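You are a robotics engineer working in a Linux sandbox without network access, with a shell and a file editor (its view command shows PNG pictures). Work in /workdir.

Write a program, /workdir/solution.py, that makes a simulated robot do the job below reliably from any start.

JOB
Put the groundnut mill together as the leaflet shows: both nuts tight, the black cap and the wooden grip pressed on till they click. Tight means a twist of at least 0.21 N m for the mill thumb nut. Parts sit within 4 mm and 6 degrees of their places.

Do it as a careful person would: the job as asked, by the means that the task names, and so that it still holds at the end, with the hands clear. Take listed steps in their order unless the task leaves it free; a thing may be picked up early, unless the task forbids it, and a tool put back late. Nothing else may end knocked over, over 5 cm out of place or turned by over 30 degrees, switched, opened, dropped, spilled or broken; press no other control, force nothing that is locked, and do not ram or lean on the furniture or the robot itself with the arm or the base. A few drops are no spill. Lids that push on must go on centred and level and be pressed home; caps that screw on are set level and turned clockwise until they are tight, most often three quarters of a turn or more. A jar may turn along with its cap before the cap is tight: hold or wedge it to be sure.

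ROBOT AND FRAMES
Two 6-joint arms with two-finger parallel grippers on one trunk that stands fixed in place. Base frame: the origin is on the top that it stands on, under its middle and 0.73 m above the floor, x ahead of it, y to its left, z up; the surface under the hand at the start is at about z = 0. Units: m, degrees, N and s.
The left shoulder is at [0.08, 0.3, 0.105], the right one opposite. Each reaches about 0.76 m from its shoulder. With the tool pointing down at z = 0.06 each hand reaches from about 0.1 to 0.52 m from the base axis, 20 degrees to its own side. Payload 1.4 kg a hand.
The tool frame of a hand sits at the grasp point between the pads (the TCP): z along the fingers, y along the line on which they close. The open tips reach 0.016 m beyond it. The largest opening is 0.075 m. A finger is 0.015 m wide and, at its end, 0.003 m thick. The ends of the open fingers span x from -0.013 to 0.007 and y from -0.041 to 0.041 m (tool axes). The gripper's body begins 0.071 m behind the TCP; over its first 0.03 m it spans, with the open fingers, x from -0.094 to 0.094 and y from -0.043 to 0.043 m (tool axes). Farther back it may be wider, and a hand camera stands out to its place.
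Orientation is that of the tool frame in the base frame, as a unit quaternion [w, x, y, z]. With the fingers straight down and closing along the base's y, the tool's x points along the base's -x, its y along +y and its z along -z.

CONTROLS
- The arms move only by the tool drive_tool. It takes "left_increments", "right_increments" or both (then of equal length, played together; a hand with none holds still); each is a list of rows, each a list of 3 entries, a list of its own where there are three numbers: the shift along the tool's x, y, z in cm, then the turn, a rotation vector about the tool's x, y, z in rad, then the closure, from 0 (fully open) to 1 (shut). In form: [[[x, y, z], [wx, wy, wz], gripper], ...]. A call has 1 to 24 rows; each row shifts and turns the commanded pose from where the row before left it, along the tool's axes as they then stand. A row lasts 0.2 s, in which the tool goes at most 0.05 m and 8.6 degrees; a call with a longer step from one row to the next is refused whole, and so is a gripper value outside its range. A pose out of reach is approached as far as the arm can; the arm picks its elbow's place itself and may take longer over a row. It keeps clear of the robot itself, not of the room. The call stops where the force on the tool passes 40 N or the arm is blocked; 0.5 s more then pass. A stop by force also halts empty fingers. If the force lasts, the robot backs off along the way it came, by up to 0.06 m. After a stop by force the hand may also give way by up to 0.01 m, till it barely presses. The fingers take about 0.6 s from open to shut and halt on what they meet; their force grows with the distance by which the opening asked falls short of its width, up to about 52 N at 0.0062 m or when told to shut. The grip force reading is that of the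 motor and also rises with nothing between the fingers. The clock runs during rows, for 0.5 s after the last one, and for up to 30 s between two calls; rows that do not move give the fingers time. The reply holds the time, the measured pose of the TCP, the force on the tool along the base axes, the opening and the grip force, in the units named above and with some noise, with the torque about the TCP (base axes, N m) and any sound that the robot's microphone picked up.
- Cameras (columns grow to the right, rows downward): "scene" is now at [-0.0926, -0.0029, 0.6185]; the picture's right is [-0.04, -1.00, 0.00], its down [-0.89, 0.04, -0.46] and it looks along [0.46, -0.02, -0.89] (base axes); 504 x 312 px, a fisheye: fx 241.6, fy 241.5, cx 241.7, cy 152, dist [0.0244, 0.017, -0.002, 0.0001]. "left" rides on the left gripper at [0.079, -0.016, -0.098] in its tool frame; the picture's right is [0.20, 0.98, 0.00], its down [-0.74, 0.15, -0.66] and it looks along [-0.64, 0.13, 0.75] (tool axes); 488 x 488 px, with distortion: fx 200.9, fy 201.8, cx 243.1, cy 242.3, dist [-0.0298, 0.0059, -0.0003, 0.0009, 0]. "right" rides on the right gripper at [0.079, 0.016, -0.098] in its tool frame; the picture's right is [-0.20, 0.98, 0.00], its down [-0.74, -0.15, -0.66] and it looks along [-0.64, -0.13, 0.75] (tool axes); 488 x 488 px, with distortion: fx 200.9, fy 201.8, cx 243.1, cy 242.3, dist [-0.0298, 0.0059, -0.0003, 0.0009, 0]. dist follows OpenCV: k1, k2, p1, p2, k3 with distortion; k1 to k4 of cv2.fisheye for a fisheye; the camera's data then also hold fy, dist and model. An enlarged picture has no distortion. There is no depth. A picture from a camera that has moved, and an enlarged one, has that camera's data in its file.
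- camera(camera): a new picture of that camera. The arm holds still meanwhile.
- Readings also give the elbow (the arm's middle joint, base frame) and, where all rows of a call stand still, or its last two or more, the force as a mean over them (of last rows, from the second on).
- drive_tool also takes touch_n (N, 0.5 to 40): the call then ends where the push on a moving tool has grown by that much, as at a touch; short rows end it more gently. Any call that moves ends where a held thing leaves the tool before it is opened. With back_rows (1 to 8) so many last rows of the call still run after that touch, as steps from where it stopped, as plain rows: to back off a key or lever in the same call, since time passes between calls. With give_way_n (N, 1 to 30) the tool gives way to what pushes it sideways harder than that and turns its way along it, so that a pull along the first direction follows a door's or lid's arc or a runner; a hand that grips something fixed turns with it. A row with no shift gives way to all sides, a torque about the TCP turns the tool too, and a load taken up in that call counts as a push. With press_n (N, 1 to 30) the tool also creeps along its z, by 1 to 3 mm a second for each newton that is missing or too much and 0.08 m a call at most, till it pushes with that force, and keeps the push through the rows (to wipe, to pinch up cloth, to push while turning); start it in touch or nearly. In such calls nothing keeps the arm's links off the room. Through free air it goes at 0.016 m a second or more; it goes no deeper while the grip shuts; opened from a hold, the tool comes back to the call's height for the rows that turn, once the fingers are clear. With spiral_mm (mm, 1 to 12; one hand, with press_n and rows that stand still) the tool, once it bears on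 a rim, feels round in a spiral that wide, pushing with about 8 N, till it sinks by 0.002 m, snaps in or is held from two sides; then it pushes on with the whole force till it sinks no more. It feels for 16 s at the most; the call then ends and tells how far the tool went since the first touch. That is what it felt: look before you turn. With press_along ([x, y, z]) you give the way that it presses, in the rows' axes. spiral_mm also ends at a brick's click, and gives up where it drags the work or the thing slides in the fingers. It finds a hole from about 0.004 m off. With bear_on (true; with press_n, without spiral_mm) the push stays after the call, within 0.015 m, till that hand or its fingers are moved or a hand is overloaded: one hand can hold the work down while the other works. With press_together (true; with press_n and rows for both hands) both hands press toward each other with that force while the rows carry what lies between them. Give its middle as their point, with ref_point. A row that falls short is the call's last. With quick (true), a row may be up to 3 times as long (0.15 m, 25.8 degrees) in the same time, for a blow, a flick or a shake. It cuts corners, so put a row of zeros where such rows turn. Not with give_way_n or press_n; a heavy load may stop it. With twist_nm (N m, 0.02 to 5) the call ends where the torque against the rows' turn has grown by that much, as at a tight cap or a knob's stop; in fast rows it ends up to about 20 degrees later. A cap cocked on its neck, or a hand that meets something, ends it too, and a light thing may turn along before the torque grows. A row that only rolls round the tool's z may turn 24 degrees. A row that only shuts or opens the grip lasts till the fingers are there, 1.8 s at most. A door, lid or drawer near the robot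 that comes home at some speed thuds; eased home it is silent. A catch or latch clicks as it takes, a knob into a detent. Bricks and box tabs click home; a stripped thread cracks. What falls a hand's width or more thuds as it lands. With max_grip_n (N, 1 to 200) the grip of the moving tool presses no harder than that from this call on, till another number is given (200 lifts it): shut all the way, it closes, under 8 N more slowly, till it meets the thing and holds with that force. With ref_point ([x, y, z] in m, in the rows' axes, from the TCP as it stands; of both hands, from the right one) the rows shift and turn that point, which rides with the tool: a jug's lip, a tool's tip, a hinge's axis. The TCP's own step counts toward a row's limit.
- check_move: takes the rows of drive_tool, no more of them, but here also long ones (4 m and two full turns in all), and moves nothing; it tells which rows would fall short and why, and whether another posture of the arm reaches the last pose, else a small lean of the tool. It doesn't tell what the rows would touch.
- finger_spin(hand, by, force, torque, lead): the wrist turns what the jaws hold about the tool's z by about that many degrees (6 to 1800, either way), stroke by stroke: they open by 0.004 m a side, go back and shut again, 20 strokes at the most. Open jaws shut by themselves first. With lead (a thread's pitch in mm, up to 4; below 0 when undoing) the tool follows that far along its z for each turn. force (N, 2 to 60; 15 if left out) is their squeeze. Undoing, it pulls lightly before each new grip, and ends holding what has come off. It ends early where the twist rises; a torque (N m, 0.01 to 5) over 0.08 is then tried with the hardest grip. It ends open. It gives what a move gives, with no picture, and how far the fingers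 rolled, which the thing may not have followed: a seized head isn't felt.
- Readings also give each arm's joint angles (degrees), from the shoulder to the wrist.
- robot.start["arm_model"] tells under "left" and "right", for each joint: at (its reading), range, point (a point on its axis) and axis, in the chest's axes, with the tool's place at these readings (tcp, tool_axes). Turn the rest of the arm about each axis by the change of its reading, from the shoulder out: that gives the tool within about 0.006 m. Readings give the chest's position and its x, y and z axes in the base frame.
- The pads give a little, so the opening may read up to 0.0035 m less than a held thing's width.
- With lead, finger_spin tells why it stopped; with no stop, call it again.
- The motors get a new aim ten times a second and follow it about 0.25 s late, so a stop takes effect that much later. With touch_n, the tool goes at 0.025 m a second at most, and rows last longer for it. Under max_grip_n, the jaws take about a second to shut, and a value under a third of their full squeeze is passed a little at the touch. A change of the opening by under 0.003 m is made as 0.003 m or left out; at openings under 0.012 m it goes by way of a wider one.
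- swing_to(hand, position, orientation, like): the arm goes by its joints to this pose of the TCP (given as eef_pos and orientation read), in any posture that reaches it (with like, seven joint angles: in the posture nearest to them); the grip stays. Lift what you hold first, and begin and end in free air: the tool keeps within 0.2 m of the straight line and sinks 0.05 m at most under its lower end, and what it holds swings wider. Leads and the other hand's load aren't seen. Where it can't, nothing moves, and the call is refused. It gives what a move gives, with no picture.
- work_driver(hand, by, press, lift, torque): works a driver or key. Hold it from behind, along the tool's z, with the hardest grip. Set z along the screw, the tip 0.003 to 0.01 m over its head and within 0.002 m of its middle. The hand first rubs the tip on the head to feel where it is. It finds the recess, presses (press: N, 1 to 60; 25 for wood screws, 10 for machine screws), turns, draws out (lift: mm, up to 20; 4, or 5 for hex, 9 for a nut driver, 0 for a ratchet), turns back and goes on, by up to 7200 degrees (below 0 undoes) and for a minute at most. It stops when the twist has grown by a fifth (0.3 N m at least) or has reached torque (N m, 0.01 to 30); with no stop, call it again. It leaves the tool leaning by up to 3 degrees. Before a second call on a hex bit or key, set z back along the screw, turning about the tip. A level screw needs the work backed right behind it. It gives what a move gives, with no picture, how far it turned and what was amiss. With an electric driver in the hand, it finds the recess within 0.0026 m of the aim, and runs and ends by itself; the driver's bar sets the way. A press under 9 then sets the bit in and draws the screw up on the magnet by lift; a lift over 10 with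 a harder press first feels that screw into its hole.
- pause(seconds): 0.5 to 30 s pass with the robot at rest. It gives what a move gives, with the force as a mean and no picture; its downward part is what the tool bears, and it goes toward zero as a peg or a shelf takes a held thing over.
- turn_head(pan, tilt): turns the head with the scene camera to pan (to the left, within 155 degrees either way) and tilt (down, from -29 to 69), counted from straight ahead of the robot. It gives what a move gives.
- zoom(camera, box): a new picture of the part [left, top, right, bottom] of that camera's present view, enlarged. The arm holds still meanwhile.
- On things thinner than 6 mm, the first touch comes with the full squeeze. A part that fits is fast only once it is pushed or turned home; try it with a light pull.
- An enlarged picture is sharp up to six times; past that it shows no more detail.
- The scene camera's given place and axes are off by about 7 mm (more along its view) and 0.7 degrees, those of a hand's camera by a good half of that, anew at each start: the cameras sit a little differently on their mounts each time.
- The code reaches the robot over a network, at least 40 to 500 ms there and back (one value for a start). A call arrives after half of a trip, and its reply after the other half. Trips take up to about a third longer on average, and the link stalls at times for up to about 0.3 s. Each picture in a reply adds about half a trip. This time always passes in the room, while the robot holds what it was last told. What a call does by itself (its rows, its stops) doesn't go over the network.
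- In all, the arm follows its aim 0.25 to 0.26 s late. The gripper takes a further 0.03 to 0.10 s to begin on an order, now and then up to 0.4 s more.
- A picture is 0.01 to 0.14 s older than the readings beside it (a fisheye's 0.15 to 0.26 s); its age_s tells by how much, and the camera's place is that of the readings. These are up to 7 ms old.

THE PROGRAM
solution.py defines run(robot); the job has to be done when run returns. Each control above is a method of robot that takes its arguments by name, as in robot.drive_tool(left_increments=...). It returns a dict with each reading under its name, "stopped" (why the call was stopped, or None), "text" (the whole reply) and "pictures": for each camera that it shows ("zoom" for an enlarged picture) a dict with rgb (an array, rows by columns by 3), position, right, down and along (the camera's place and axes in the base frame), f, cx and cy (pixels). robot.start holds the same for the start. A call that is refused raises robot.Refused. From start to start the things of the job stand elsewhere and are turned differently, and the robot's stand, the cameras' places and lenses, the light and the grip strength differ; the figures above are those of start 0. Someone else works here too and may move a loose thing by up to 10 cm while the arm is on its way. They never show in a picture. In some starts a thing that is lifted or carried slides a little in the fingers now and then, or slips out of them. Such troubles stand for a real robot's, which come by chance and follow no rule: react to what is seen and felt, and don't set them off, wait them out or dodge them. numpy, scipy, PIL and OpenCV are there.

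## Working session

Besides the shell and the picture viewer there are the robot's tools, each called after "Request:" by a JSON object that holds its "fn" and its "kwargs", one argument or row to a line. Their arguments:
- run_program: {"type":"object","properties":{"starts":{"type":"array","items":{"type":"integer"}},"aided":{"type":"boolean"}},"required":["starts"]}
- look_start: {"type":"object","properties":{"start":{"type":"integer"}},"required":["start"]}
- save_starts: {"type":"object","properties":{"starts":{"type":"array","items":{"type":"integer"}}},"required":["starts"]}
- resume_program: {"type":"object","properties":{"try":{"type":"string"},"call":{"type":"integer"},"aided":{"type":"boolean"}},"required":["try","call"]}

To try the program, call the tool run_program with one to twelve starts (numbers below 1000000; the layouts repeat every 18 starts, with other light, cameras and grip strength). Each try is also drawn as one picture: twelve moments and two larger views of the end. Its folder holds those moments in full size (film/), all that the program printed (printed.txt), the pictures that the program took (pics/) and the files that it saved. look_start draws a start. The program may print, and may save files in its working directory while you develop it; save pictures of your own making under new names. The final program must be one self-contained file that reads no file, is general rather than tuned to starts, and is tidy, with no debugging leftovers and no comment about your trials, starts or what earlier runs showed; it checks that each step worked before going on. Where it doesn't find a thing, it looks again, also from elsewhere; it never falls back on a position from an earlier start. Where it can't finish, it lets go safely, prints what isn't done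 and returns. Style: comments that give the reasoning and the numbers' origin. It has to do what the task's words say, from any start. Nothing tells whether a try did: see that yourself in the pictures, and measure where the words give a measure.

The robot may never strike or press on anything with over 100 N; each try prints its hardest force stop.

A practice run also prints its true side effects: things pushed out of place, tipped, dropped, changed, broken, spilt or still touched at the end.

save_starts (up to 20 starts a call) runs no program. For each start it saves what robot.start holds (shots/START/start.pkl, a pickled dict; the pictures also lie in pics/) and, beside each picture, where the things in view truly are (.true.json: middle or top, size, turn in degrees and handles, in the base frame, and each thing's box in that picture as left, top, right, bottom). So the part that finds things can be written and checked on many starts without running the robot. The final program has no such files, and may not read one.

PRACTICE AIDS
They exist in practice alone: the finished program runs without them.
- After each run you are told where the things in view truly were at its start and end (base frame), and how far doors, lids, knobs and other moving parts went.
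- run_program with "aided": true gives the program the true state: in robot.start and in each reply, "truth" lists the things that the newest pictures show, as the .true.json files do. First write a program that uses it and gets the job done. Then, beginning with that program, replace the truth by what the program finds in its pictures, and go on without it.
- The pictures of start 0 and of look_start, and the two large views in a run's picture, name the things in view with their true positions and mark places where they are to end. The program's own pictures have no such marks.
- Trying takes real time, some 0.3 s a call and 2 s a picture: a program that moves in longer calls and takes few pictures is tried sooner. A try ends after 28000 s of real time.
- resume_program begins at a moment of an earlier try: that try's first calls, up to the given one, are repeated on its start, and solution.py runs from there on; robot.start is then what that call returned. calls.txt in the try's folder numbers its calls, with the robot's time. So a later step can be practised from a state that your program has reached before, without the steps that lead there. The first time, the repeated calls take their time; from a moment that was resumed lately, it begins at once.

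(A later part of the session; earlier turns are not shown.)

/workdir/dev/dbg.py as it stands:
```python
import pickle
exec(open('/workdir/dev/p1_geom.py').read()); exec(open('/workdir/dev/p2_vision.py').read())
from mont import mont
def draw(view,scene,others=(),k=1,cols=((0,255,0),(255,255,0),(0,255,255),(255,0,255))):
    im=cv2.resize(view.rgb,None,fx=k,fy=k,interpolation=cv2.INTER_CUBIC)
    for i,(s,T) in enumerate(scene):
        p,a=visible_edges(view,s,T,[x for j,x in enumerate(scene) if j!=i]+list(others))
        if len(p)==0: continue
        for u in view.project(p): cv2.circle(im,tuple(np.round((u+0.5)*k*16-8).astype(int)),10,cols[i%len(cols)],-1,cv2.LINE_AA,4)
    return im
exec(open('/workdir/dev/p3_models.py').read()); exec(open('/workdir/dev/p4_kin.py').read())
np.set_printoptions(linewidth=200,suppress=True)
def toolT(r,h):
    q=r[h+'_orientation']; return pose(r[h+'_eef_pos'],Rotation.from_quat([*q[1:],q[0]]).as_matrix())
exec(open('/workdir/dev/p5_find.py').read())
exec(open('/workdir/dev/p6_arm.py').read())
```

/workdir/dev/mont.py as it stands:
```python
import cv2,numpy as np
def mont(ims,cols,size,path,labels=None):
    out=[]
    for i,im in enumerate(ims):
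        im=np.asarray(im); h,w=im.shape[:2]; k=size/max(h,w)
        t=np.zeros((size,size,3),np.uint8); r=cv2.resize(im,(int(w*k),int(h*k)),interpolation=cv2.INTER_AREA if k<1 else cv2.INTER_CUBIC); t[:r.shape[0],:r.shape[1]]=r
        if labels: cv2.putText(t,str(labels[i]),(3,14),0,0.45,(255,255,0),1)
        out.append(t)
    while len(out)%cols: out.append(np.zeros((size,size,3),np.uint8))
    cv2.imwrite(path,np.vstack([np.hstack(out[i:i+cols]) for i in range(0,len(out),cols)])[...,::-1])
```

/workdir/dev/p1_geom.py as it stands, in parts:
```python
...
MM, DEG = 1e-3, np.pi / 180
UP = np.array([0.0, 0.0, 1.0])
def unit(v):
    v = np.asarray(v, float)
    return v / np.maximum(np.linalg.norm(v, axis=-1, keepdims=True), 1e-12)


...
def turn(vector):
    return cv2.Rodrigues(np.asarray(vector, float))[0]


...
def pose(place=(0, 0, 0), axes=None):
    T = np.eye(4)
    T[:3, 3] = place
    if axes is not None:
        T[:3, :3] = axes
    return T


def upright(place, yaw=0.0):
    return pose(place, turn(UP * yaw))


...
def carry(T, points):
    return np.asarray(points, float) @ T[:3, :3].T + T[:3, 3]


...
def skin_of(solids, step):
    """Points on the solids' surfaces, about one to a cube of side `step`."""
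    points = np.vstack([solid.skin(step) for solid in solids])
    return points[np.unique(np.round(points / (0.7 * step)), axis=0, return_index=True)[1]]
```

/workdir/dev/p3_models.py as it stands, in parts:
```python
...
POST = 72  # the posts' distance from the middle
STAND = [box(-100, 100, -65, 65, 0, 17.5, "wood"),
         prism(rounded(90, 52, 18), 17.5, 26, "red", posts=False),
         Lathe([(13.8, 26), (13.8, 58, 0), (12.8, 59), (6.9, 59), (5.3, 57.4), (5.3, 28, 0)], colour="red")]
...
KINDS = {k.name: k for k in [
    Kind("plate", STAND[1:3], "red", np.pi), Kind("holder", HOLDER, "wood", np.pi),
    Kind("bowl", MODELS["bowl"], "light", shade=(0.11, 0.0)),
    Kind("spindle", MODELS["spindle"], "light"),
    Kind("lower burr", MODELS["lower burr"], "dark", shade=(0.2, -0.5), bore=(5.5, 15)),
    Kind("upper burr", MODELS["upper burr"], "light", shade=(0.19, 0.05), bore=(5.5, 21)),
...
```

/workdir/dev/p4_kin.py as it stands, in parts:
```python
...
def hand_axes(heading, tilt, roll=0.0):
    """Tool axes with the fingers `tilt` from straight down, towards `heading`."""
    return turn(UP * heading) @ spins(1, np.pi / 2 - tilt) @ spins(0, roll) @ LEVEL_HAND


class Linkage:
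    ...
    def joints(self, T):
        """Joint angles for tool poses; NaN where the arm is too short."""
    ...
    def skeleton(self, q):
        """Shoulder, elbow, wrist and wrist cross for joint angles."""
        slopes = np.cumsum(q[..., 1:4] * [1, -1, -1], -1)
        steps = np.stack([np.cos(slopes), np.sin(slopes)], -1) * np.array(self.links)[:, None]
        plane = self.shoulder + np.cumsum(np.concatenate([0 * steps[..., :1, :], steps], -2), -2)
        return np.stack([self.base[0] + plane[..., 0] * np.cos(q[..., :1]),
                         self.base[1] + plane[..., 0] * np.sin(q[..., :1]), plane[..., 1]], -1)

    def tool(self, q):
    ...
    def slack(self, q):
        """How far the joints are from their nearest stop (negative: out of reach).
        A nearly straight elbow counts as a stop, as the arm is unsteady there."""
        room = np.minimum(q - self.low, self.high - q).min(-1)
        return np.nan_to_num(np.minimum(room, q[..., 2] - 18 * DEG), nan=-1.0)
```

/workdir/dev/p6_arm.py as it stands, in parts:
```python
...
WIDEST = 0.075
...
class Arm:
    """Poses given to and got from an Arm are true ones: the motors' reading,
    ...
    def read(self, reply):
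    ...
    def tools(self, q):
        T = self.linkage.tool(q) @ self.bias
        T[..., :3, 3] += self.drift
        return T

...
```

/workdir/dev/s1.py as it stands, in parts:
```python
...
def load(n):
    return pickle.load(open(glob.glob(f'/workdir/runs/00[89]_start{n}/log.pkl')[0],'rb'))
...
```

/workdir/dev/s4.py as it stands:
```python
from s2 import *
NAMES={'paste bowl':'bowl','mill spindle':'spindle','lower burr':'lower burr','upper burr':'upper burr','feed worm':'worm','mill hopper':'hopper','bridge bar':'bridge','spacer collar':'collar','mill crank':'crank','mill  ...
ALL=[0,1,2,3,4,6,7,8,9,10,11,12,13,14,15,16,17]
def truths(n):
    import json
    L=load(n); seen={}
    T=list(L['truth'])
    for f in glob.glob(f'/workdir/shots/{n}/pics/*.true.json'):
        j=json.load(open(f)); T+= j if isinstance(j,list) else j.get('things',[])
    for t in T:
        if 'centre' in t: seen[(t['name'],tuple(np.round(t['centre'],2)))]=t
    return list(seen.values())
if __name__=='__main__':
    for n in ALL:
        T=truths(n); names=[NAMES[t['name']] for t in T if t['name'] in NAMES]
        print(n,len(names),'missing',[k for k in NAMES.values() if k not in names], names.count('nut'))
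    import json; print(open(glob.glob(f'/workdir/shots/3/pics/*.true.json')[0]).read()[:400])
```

View /tmp/a.png

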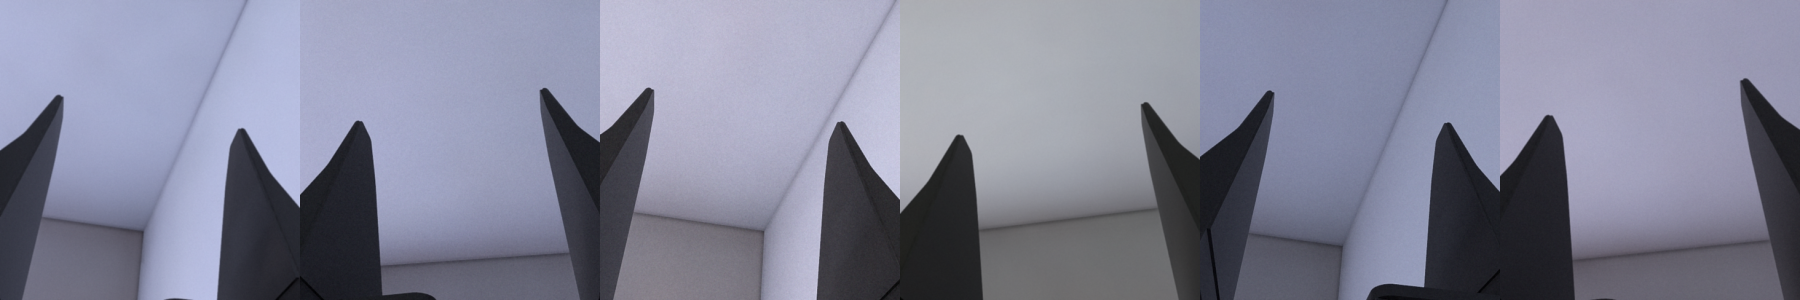

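```bash
cd /workdir/dev; cat > p7_plan.py <<'EOF'


# ----------------------------------------------------------------------------
# Free space, grasps and routes.
# ----------------------------------------------------------------------------
def hand_balls(gap):
    """Balls (x, y, z, radius in tool axes) that cover a hand and its camera."""
    balls = []
    for z, xs, radius, out in ((13.5, (-1, 4.5), 2.5, 1.5), (6, (-6, -1, 4), 3, 2), (-3, (-12, -4, 3.5), 4.5, 3.5),
                               (-14, (-21, -9, 2), 6.5, 5), (-28, (-30, -14, 0), 9, 7),
                               (-45, (-42, -22, -2), 11, 9), (-60, (-50, -26, -2), 13, 9)):
        balls += [(x, side * (gap / MM / 2 + out), z, radius) for x in xs for side in (-1, 1)]
    balls += [(x, y, -89, 19) for x in (-76, -53, -30, -8) for y in (-25, 0, 25)]
    balls += [(-44, 0, -125, 36), (-44, 0, -160, 36), (25, 0, -98, 14), (50, 0, -100, 16),
              (86, -12, -106, 21), (86, 12, -106, 21)]
    return np.array(balls) * MM


def arm_balls(linkage, q):
    """Centres of balls of radius LINK that cover the arm from shoulder to wrist."""
    shoulder, elbow, wrist, cross = np.moveaxis(linkage.skeleton(q), -2, 0)
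    flat = unit((cross - linkage.base) * [1, 1, 0])
    motor = cross + 0.045 * np.cross(unit(cross - wrist), np.cross(UP, flat))
    return np.stack([shoulder + s * (elbow - shoulder) for s in (0.2, 0.4, 0.6, 0.8)]
                    + [elbow + s * (wrist - elbow) for s in (0, 0.2, 0.4, 0.6, 0.8, 1)] + [cross, motor], -2)


LINK = 0.042


class Space:
    """What is in the way: the table, points on the things on it, and the wall on its left."""

    def __init__(self, points, wall):
        self.tree, self.wall = cKDTree(points), wall

    def room(self, centres, radii):
        gap = self.tree.query(centres, distance_upper_bound=float(np.max(radii)) + 0.04)[0]
        return np.minimum(np.minimum(gap, self.wall - centres[..., 1]) - radii, 0.04)

    def clearance(self, arm, q, gap, load=None):
        """The least distance from arm, hand and load (points in tool axes) to anything,
        for each row of joints. Near the table the fingertips are allowed 10 mm extra."""
        T = arm.tools(q)
        balls, links = hand_balls(gap), arm_balls(arm.linkage, q)
        centres = balls[:, :3] @ T[:, :3, :3].transpose(0, 2, 1) + T[:, None, :3, 3]
        small = balls[:, 3] < 0.01
        least = [self.room(centres[:, small], balls[small, 3]), self.room(centres[:, ~small], balls[~small, 3]),
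                 self.room(links, LINK), centres[..., 2] - balls[:, 3] + np.where(balls[:, 2] > -0.02, 0.01, 0)]
        # The hand against its own upper arm and base.
        own = np.concatenate([links[:, :4], np.tile(arm.linkage.base + UP * [[-0.03], [0.02]], (len(q), 1, 1))], 1)
        outer = centres[:, [0, 1, -12, -10, -2, -1]]
        least.append(np.linalg.norm(outer[:, :, None] - own[:, None], axis=3).min(2) - LINK - 0.035)
        if load is not None:
            points = load @ T[:, :3, :3].transpose(0, 2, 1) + T[:, None, :3, 3]
            least += [self.room(points, 0.002), points[..., 2],
                      np.linalg.norm(points[:, :, None] - own[:, None], axis=3).min(2) - LINK - 0.01]
        return np.min([each.min(1) for each in least], 0)

    def merit(self, arm, tools, gap):
        """How good tool poses are, from 0 (only just possible) to 1 (ample room and reach)."""
        q = arm.joints(tools.reshape(-1, 4, 4))
        merit = np.minimum((arm.linkage.slack(q) - 3 * DEG) / (10 * DEG), 1)
        able = merit > 0
        if able.any():
            merit[able] = np.minimum(merit[able], (self.clearance(arm, q[able], gap) - 3 * MM) / (9 * MM))
        return merit.reshape(tools.shape[:-2])


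class Grasp:
    """A way to hold a part: the tool's pose in the part's frame and the width
    between the pads. `cost` counts against it when there is a choice."""

    def __init__(self, point, heading, tilt, width, floor=0.0, cost=0.0):
        axes = hand_axes(heading * DEG, tilt * DEG)
        # The pads take the point as deep between them as leaves the tips 3 mm over the floor.
        spare = point[2] - floor - 3 - 6 * abs(axes[2, 0])
        depth = np.clip(16 - spare / max(-axes[2, 2], 0.1), 3, 13)
        self.tool = pose((np.array(point) - axes @ [1, 0, depth]) * MM, axes)
        self.point, self.tilt, self.width, self.cost = np.array(point) * MM, tilt, width * MM, cost
        self.gap = min(self.width + 18 * MM, WIDEST)


def grasps_for(name):
    tilts = (-15, 0, 12, 22, 28, 34, 40)
    if name in ("lower burr", "upper burr"):
        return [Grasp((0, 0, 9), 0, t, 55) for t in tilts]
    if name == "bowl":
        return [Grasp((0, 0, 17), 0, t, 35.8, floor=5) for t in tilts]
    if name == "spindle":
        return [Grasp((0, 0, z), 0, t, 10) for z in (100, 120, 140) for t in (35, 45, 55, 65, 75, 85)]
    if name == "hopper":
        return [Grasp((-POST, 0, 42), h, t, 22, cost=abs(h) / 300) for h in range(-30, 31, 15) for t in tilts]
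    if name == "bridge":
        return [Grasp((x, 0, 8), 0, t, 13.6, cost=0.1 * (x > 0)) for x in (-32, 32) for t in tilts]
    if name == "crank":
        return [Grasp((x, 0, 8), h, t, 13.4) for x in (30, 55) for h in (0, 180) for t in tilts]
    if name == "grip":
        return [Grasp((0, 0, 20), 0, t, 23.6, floor=-20) for t in (50, 58, 66, 74, 82, 90, 100)]
    height, width = {"worm": (22, 24.2), "nut": (13, 29.2), "collar": (19, 22), "cap": (11, 22)}[name]
    return [Grasp((0, 0, height), 0, t, width) for t in tilts]


def alike(kind, T):
    """The poses in which a part at T looks the same."""
    period = kind.period or 10 * DEG
    return np.array([T @ upright((0, 0, 0), a) for a in np.arange(0, 2 * np.pi - 1e-6, period)])


def lifted(poses, heights):
    out = np.repeat(poses[..., None, :, :], len(heights), -3)
    out[..., 2, 3] += heights
    return out
EOF
echo "exec(open('/workdir/dev/p7_plan.py').read())" >> dbg.py
cat > s11.py <<'EOF'
from s4 import *
import sys,time
LAY=pickle.load(open('layouts.pkl','rb'))
class R: start=pickle.load(open('/workdir/shots/0/start.pkl','rb'))
arms=[Arm(R,'left'),Arm(R,'right')]
SEATS=[('bowl',0,26,59,0),('spindle',0,28,59,0),('lower burr',0,59,215,0),('upper burr',0,74,215,0),('worm',0,95,215,0),('hopper',0,90.5,215,0),('bridge',0,143,215,0),('nut',72,157,178,0),('nut',-72,157,178,0),('collar',0,157,215,0),('crank',0,187,215,np.pi),('cap',0,201,215,0),('grip',-92,202,228,0)]
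def lying_alike(T):
    # spin so that closing axis is level
    a=T[:3,2]; y=unit(np.cross(UP,a)); return np.array([pose(T[:3,3],np.c_[np.cross(s*y,a),s*y,a]) for s in (1,-1)])
for n in ([int(a) for a in sys.argv[1:]] or ALL):
    out,S=LAY[n]; S=upright(S[:3,3],90*DEG)
    loose=[[k,x[2]] for k,v in out.items() if k[-1]!='2' for x in v]; loose.append(['spindle',upright(out['holder'][0][2][:3,3]+6*MM*UP)])
    fixed=[carry(S,skin_of(STAND,4*MM)),np.array([[x,S[1,3]+0.37,0.3] for x in np.arange(0,0.6,.01)]),np.array([[S[0,3]+0.23+z*0.3,S[1,3]+y,z] for y in np.arange(-.13,.25,.01) for z in np.arange(0,.27,.01)])]
    line=f'{n:2d} y{S[1,3]:.2f} '; t0=time.time()
    for name,x,seat,entry,yaw in SEATS:
        k=KINDS[name]; i=[j for j,l in enumerate(loose) if l[0]==name][0]; P=loose[i][1]
        sp=Space(np.vstack(fixed+[carry(T,KINDS[m].skin) for m,T in loose]),S[1,3]+0.42)
        Z=S@upright((x*MM,0,seat*MM),yaw); G=grasps_for(name); GT=np.array([g.tool for g in G]); s=''
        low=max(seat,entry-45) if 'burr' in name or name=='worm' else seat
        for a in arms:
            src=sp.merit(a,lifted((lying_alike(P) if name=='grip' else alike(k,P))[None]@GT[:,None],np.array([0,0.03,0.06])),G[0].gap).min(-1).max(-1)
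            dst=sp.merit(a,lifted(alike(k,Z)[None]@GT[:,None],(np.linspace(low,entry+10,4)-seat)*MM),G[0].width+8*MM).min(-1).max(-1)
            b=np.minimum(src,dst); f=lambda m:'-' if m<=0 else str(min(int(m*10),9))
            s+=f(b.max())+f(src.max())+f(dst.max())+'/'
        line+=f'{name[:3]}:{s[:-1]} '; loose.pop(i); fixed.append(carry(Z,k.skin))
    print(line)
EOF
python s11.py
```

```text
 0 y0.02 bow:114/--4 spi:669/669 low:559/559 upp:559/559 wor:--8/558 hop:--5/--5 bri:-56/558 nut:555/555 nut:--5/555 col:005/555 cra:-58/--8 cap:252/252 gri:--9/--9 
 1 y0.02 bow:114/--4 spi:669/669 low:559/559 upp:559/559 wor:--8/558 hop:-55/355 bri:555/557 nut:--5/055 nut:555/555 col:--5/555 cra:557/557 cap:232/252 gri:--9/559 
 2 y0.06 bow:114/--4 spi:669/669 low:559/559 upp:559/559 wor:558/--2 hop:--5/--5 bri:-5-/-5- nut:555/--- nut:555/555 col:555/454 cra:-5-/--- cap:252/252 gri:559/559 
 3 y0.11 bow:114/--4 spi:669/669 low:559/-5- upp:559/-5- wor:558/-5- hop:-35/--- bri:-5-/--- nut:555/-5- nut:--5/555 col:555/-5- cra:---/--- cap:--2/-5- gri:--9/559 
 4 y0.02 bow:114/--4 spi:669/669 low:559/559 upp:--9/559 wor:558/558 hop:--5/--5 bri:-55/157 nut:555/555 nut:555/555 col:555/555 cra:-27/-57 cap:252/252 gri:--9/559 
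 6 y0.07 bow:114/--4 spi:669/669 low:559/252 upp:--9/252 wor:558/-5- hop:-55/-55 bri:-5-/-5- nut:555/-5- nut:555/555 col:555/-5- cra:-5-/-5- cap:--2/151 gri:--9/559 
 7 y0.06 bow:114/--4 spi:669/669 low:559/559 upp:559/559 wor:338/557 hop:--5/--5 bri:151/-5- nut:--5/-5- nut:555/555 col:555/555 cra:252/--1 cap:252/252 gri:--9/559 
 8 y0.07 bow:114/--4 spi:669/669 low:559/-5- upp:559/-5- wor:--8/--- hop:-55/-54 bri:-5-/-5- nut:555/-5- nut:555/555 col:555/-5- cra:---/--- cap:252/-5- gri:--9/449 
 9 y0.03 bow:114/--4 spi:669/669 low:559/559 upp:559/559 wor:558/558 hop:-25/355 bri:154/558 nut:555/555 nut:225/555 col:555/555 cra:558/--8 cap:--2/252 gri:--9/559 
10 y0.27 bow:114/--- spi:669/669 low:559/-5- upp:559/-5- wor:558/-5- hop:-3-/--- bri:-5-/--- nut:555/--- nut:555/-5- col:555/-5- cra:-5-/--- cap:252/-5- gri:559/--9 
11 y0.02 bow:114/--4 spi:669/669 low:559/559 upp:559/559 wor:558/558 hop:--5/--5 bri:-5-/-5- nut:--5/555 nut:--5/555 col:555/555 cra:---/-2- cap:--2/252 gri:--9/559 
12 y0.08 bow:114/--4 spi:669/669 low:559/454 upp:559/454 wor:558/-5- hop:--5/--5 bri:-5-/-5- nut:--5/-5- nut:555/555 col:--5/-5- cra:-5-/--- cap:252/252 gri:--9/559 
13 y0.11 bow:114/--4 spi:669/669 low:559/-5- upp:559/-5- wor:558/-5- hop:-55/--- bri:-5-/-5- nut:555/-5- nut:555/555 col:--5/-5- cra:-0-/--- cap:252/-5- gri:559/--9 
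14 y0.28 bow:114/--- spi:669/669 low:--9/-5- upp:559/-5- wor:558/--- hop:-5-/--- bri:-5-/-5- nut:555/-5- nut:555/-5- col:555/--- cra:-0-/--- cap:252/-5- gri:--9/--9 
15 y0.07 bow:114/--4 spi:669/669 low:559/454 upp:559/454 wor:558/-5- hop:-55/--5 bri:-5-/-5- nut:--5/-5- nut:--5/555 col:555/-5- cra:---/--- cap:252/252 gri:--9/559 
16 y0.26 bow:114/--- spi:669/669 low:559/-5- upp:559/-5- wor:558/-5- hop:-5-/--- bri:-5-/-5- nut:555/-5- nut:555/-5- col:555/--- cra:---/--- cap:252/-5- gri:559/449 
17 y0.05 bow:114/--4 spi:669/669 low:--9/559 upp:559/559 wor:558/557 hop:155/355 bri:-5-/-5- nut:--5/151 nut:555/555 col:555/555 cra:-5-/--- cap:252/252 gri:--9/559 
```

```bash
cd /workdir/dev; cat > s12.py <<'EOF'
from dbg import *
class R: start=pickle.load(open('/workdir/shots/0/start.pkl','rb'))
arms=[Arm(R,'left'),Arm(R,'right')]
# max TCP height for tool heading (world) and tilt, TCP 32 mm from centre on either side along the heading
for sx,sy in ((0.405,0.27),(0.405,0.12),(0.405,0.07),(0.355,0.02)):
  for a in arms:
    print(sx,sy,a.side)
    for t in (-20,0,20,30,40,45):
        s=f'   tilt {t:3d}: '
        for h in range(-135,136,15):
            best=0
            for off in (-0.032,0.032):
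                z=np.arange(0.1,0.3,0.005); T=np.array([pose([sx+off*np.cos(h*DEG),sy+off*np.sin(h*DEG),zz],hand_axes(h*DEG,t*DEG)) for zz in z])
                ok=a.linkage.slack(a.joints(T))>3*DEG
                if ok.any(): best=max(best,z[ok].max())
            s+=f'{best*1000:4.0f}'
        if a.side=='left' or sy<0.2 and t>=30 or t==45: print(s)
print('             '+''.join(f'{h:4d}' for h in range(-135,136,15)))
EOF
python s12.py
```

```text
0.405 0.27 left
   tilt -20:  220 205 180 150 120   0   0   0   0   0   0   0   0 110 140 170 195 210   0
   tilt   0:    0 160 155 155 150 150 150 150 150 150 150 150 150 150 150 155 160 160   0
   tilt  20:    0 115 135 160 180 200 220 235 245 245 240 225 205 190 170 145 120   0   0
   tilt  30:    0   0 120 160 200 230 255 280 290 295 285 265 240 210 175 135   0   0   0
   tilt  40:    0   0 100 155 215 265 295 295 295 295 295 295 280 235 175 115   0   0   0
   tilt  45:    0   0   0 150 225 280 295 295 295 295 295 295 295 245 175 105   0   0   0
0.405 0.27 right
   tilt  45:    0   0   0   0   0   0   0   0   0   0   0   0   0   0   0   0   0   0   0
0.405 0.12 left
   tilt -20:  180 145 115   0   0   0   0   0   0   0   0   0 100 135 170 200   0   0   0
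   tilt   0:  145 135 135 135 130 130 130 130 130 130 130 130 135 135 140 150   0   0   0
   tilt  20:  110 130 155 175 200 220 230 235 235 225 205 180 160 140 115   0   0   0   0
   tilt  30:    0 125 165 200 230 260 280 290 285 270 240 210 180 140   0   0   0   0   0
   tilt  40:    0 110 175 230 270 295 295 295 295 295 280 245 195 130   0   0   0   0   0
   tilt  45:    0 100 180 245 295 295 295 295 295 295 295 265 200 125   0   0   0   0   0
0.405 0.12 right
   tilt  30:    0   0   0   0   0   0   0   0   0   0 135 160 170 170 155 125   0   0   0
   tilt  40:    0   0   0   0   0   0   0   0   0 140 190 220 235 235 215 180 120   0   0
   tilt  45:    0   0   0   0   0   0   0   0   0 165 220 250 265 265 245 210 145   0   0
0.405 0.07 left
   tilt -20:  155 115   0   0   0   0   0   0   0   0   0   0 100 135 170 200   0   0   0
   tilt   0:  125 120 120 115 115 115 115 115 115 115 115 115 120 120 130 140   0   0   0
   tilt  20:  100 125 145 175 200 215 225 225 220 205 185 160 135 115   0   0   0   0   0
   tilt  30:    0 125 165 200 235 265 275 280 270 250 220 185 150 105   0   0   0   0   0
   tilt  40:    0 125 185 235 280 295 295 295 295 295 255 215 155   0   0   0   0   0   0
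   tilt  45:    0 120 195 255 295 295 295 295 295 295 280 230 160   0   0   0   0   0   0
0.405 0.07 right
   tilt  30:    0   0   0   0   0   0   0   0 115 160 190 210 220 215 200 170 130   0   0
   tilt  40:    0   0   0   0   0   0   0   0 145 205 240 265 275 270 250 215 165   0   0
   tilt  45:    0   0   0   0   0   0   0   0 160 225 265 290 295 295 275 240 180 100   0
0.355 0.02 left
   tilt -20:  135 100   0   0   0   0   0   0   0   0   0   0 130 165 195   0   0   0   0
   tilt   0:  125 125 120 120 120 120 120 120 120 120 120 125 125 130 140   0   0   0   0
   tilt  20:  125 145 170 195 215 225 230 225 215 200 175 150 125 105   0   0   0   0   0
   tilt  30:  115 160 195 230 260 275 285 280 265 235 200 165 125   0   0   0   0   0   0
   tilt  40:  105 170 225 265 295 295 295 295 295 275 235 185 120   0   0   0   0   0   0
   tilt  45:    0 175 240 290 295 295 295 295 295 295 255 190 115   0   0   0   0   0   0
0.355 0.02 right
   tilt  30:    0   0   0   0   0   0   0 140 175 215 245 265 275 270 255 225 185 150 110
   tilt  40:    0   0   0   0   0   0   0 150 205 255 295 295 295 295 295 265 220 170 105
   tilt  45:    0   0   0   0   0   0   0 155 225 270 295 295 295 295 295 290 240 180 100
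             -135-120-105 -90 -75 -60 -45 -30 -15   0  15  30  45  60  75  90 105 120 135
```

```bash
cd /workdir/dev; python - <<'EOF'
s=open('p7_plan.py').read()
a=s.index('class Grasp'); b=s.index('def alike')
s=s[:a]+'''class Grasp:
    """A way to hold a part: the tool's pose in the part's frame and the width
    between the pads (given in mm and degrees). `slant` leans the whole hand about its
    heading, for a sloping wall. `cost` counts against it when there is a choice."""

    def __init__(self, point, heading, tilt, width, floor=0.0, depth=None, slant=0.0, cost=0.0):
        lean = turn(slant * DEG * np.array([np.cos(heading * DEG), np.sin(heading * DEG), 0]))
        axes = lean @ hand_axes(heading * DEG, tilt * DEG)
        if depth is None:
            # The pads take the point as deep between them as leaves the tips 3 mm over the floor.
            spare = point[2] - floor - 3 - 6 * abs(axes[2, 0])
            depth = np.clip(16 - spare / max(-axes[2, 2], 0.1), 3, 13)
        self.tool = pose((np.array(point) - axes @ [1, 0, depth]) * MM, axes)
        self.point, self.width, self.lean = np.array(point) * MM, width * MM, lean
        self.gap = min(self.width + (24 if slant else 18) * MM, WIDEST)
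        self.cost = cost + abs(min(abs(tilt), abs(abs(tilt) - 90)) - 25) / 200


def grasps_for(name):
    tilts = (-15, 0, 12, 22, 28, 34, 40)
    sideways = [s * t for s in (-1, 1) for t in range(50, 131, 8)]
    if name in ("lower burr", "upper burr"):
        return [Grasp((0, 0, 9), 0, t, 55) for t in tilts]
    if name == "bowl":
        return [Grasp((0, 0, 17), 0, t, 35.8, floor=5) for t in tilts]
    if name == "spindle":
        return [Grasp((0, 0, z), 0, t, 10) for z in (100, 120, 140) for t in (35, 45, 55, 65, 75, 85)]
    if name == "hopper":
        # Across the cone's wall, which slopes by 33 degrees, and clear of the ears.
        return [Grasp((47 * np.cos(a * DEG), 47 * np.sin(a * DEG), 39), a + 90 * s, t, 5, depth=5, slant=33 * s)
                for a in range(30, 151, 12) for s in (-1, 1) for t in tilts]
    if name == "bridge":
        # Across the middle ring the fingers can turn 24 degrees before they meet the bar.
        return ([Grasp((x, 0, 8), 0, t, 13.6) for x in (-32, 32) for t in tilts]
                + [Grasp((0, 0, 8), h, t, 24, cost=0.1) for h in (-24, -12, 12, 24) for t in tilts])
    if name == "crank":
        return ([Grasp((x, 0, 8), h, t, 13.4) for x in (30, 55) for h in (0, 180) for t in tilts]
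                + [Grasp((0, 0, 8), h, t, 24, cost=0.1) for h in (-24, 24, 156, 204) for t in tilts]
                + [Grasp((92, 0, 29), h, t, 7.6, floor=15, cost=0.3) for h in range(0, 360, 20) for t in tilts])
    if name == "grip":
        return [Grasp((0, 0, 20), 0, t, 23.6, depth=9) for t in sideways]
    height, width = {"worm": (22, 24.2), "nut": (13, 29.2), "collar": (19, 22), "cap": (11, 22)}[name]
    return [Grasp((0, 0, height), 0, t, width) for t in tilts]


'''+s[b:]
s=s.replace("np.where(balls[:, 2] > -0.02, 0.01, 0)","np.where(balls[:, 2] > -0.02, 0.01, 0)")
s=s.replace('''            merit[able] = np.minimum(merit[able], (self.clearance(arm, q[able], gap) - 3 * MM) / (9 * MM))
''','''            merit[able] = np.minimum(merit[able], (self.clearance(arm, q[able], gap) - 3 * MM) / (9 * MM))
''')
s=s.replace('''centres[..., 2] - balls[:, 3] + np.where(balls[:, 2] > -0.02, 0.01, 0)]''','''(centres[..., 2] - balls[:, 3]) * np.where(balls[:, 2] > -0.02, 5, 1)]''').replace("Near the table the fingertips are allowed 10 mm extra.","The fingertips may come five times as near to the table.")
open('p7_plan.py','w').write(s)
s=open('s11.py').read()
s=s.replace("(lying_alike(P) if name=='grip' else alike(k,P))","alike(k,P)").replace("np.linspace(low,entry+10,4)","np.linspace(low+6,entry+7,4)")
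s=s.replace("        sp=Space(np.vstack(fixed+[carry(T,KINDS[m].skin) for m,T in loose]),S[1,3]+0.42)","        sp=Space(np.vstack(fixed+[carry(T,KINDS[m].skin) for j,(m,T) in enumerate(loose) if j!=i]),S[1,3]+0.42)")
open('s11.py','w').write(s)
EOF
python - <<'EOF'
import os; os.chdir('/workdir/dev')
from dbg import *
g=grasps_for('hopper'); 
for x in (g[3],g[10]): print(x.tool.round(3))
EOF
time python s11.py | cut -c1-200
```

```text
[[-0.64   0.726 -0.25   0.043]
 [ 0.701  0.419 -0.577  0.026]
 [-0.314 -0.545 -0.778  0.043]
 [ 0.     0.     0.     1.   ]]
[[ 0.287 -0.726 -0.625  0.044]
 [-0.905 -0.419  0.072  0.024]
 [-0.314  0.545 -0.778  0.043]
 [ 0.     0.     0.     1.   ]]
 0 y0.02 bow:494/--4 spi:999/999 low:999/999 upp:999/999 wor:--8/898 hop:999/999 bri:296/999 nut:999/999 nut:--9/999 col:006/696 cra:-99/-99 cap:797/797 gri:--9/669 
 1 y0.02 bow:494/--4 spi:999/999 low:999/999 upp:999/999 wor:--8/898 hop:999/999 bri:696/898 nut:--9/099 nut:999/999 col:--6/696 cra:899/999 cap:337/797 gri:-29/999 
 2 y0.06 bow:494/--4 spi:999/999 low:999/999 upp:999/999 wor:898/--4 hop:999/999 bri:191/191 nut:999/--- nut:999/999 col:676/696 cra:079/999 cap:797/797 gri:789/999 
 3 y0.11 bow:494/--4 spi:999/999 low:999/-9- upp:999/-9- wor:898/-9- hop:999/--9 bri:-91/-9- nut:999/-9- nut:--9/999 col:696/-9- cra:-89/-39 cap:--7/-9- gri:--9/999 
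 4 y0.02 bow:494/--4 spi:999/999 low:669/999 upp:--9/999 wor:898/898 hop:999/999 bri:-96/198 nut:999/999 nut:999/999 col:696/696 cra:-99/-99 cap:797/797 gri:--9/999 
 6 y0.07 bow:494/--4 spi:999/999 low:999/494 upp:--9/494 wor:898/-9- hop:099/999 bri:191/-9- nut:999/-9- nut:999/999 col:696/-9- cra:-99/999 cap:--7/393 gri:999/999 
 7 y0.06 bow:494/--4 spi:999/999 low:999/999 upp:999/999 wor:338/888 hop:999/999 bri:191/191 nut:--9/292 nut:999/999 col:696/696 cra:899/--9 cap:797/797 gri:--9/999 
 8 y0.07 bow:494/--4 spi:999/999 low:999/090 upp:999/090 wor:--8/--- hop:499/999 bri:191/-9- nut:889/-9- nut:999/999 col:696/-9- cra:299/009 cap:797/-9- gri:--9/999 
 9 y0.03 bow:494/--4 spi:999/999 low:999/999 upp:779/899 wor:898/898 hop:899/999 bri:295/999 nut:999/999 nut:229/999 col:696/696 cra:999/-99 cap:--7/797 gri:389/999 
10 y0.27 bow:494/--- spi:999/999 low:999/-9- upp:999/-9- wor:898/-9- hop:999/--- bri:-9-/--- nut:999/--- nut:999/-9- col:696/-9- cra:599/--- cap:797/-9- gri:999/-99 
11 y0.02 bow:494/--4 spi:999/999 low:999/999 upp:999/999 wor:898/898 hop:999/999 bri:-91/191 nut:--9/999 nut:--9/999 col:696/696 cra:292/-89 cap:--7/797 gri:899/999 
12 y0.08 bow:494/--4 spi:999/999 low:999/696 upp:999/696 wor:898/-9- hop:779/999 bri:191/-90 nut:--9/-9- nut:999/999 col:--6/-9- cra:999/--9 cap:797/595 gri:999/999 
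13 y0.11 bow:494/--4 spi:999/999 low:999/-9- upp:999/-9- wor:898/-9- hop:999/-99 bri:191/-9- nut:999/-9- nut:999/999 col:--6/-9- cra:999/--9 cap:797/-9- gri:999/999 
14 y0.28 bow:494/--- spi:999/999 low:--9/-9- upp:999/-9- wor:898/--- hop:999/--- bri:-9-/-9- nut:999/-9- nut:999/-9- col:696/--- cra:-99/--- cap:797/-9- gri:--9/-29 
15 y0.07 bow:494/--4 spi:999/999 low:999/696 upp:999/696 wor:898/-9- hop:299/999 bri:191/090 nut:--9/-9- nut:--9/999 col:666/-9- cra:-99/--9 cap:797/595 gri:--9/999 
16 y0.26 bow:494/--- spi:999/999 low:999/-9- upp:999/-9- wor:898/-9- hop:999/--- bri:-9-/-6- nut:999/-9- nut:999/-9- col:696/--- cra:-99/--- cap:797/-9- gri:999/899 
17 y0.05 bow:494/--4 spi:999/999 low:--9/999 upp:999/999 wor:898/898 hop:999/999 bri:191/191 nut:--9/393 nut:999/999 col:696/696 cra:297/--9 cap:797/797 gri:599/999 
real	0m51.168s
user	0m51.241s
sys	0m0.104s
```

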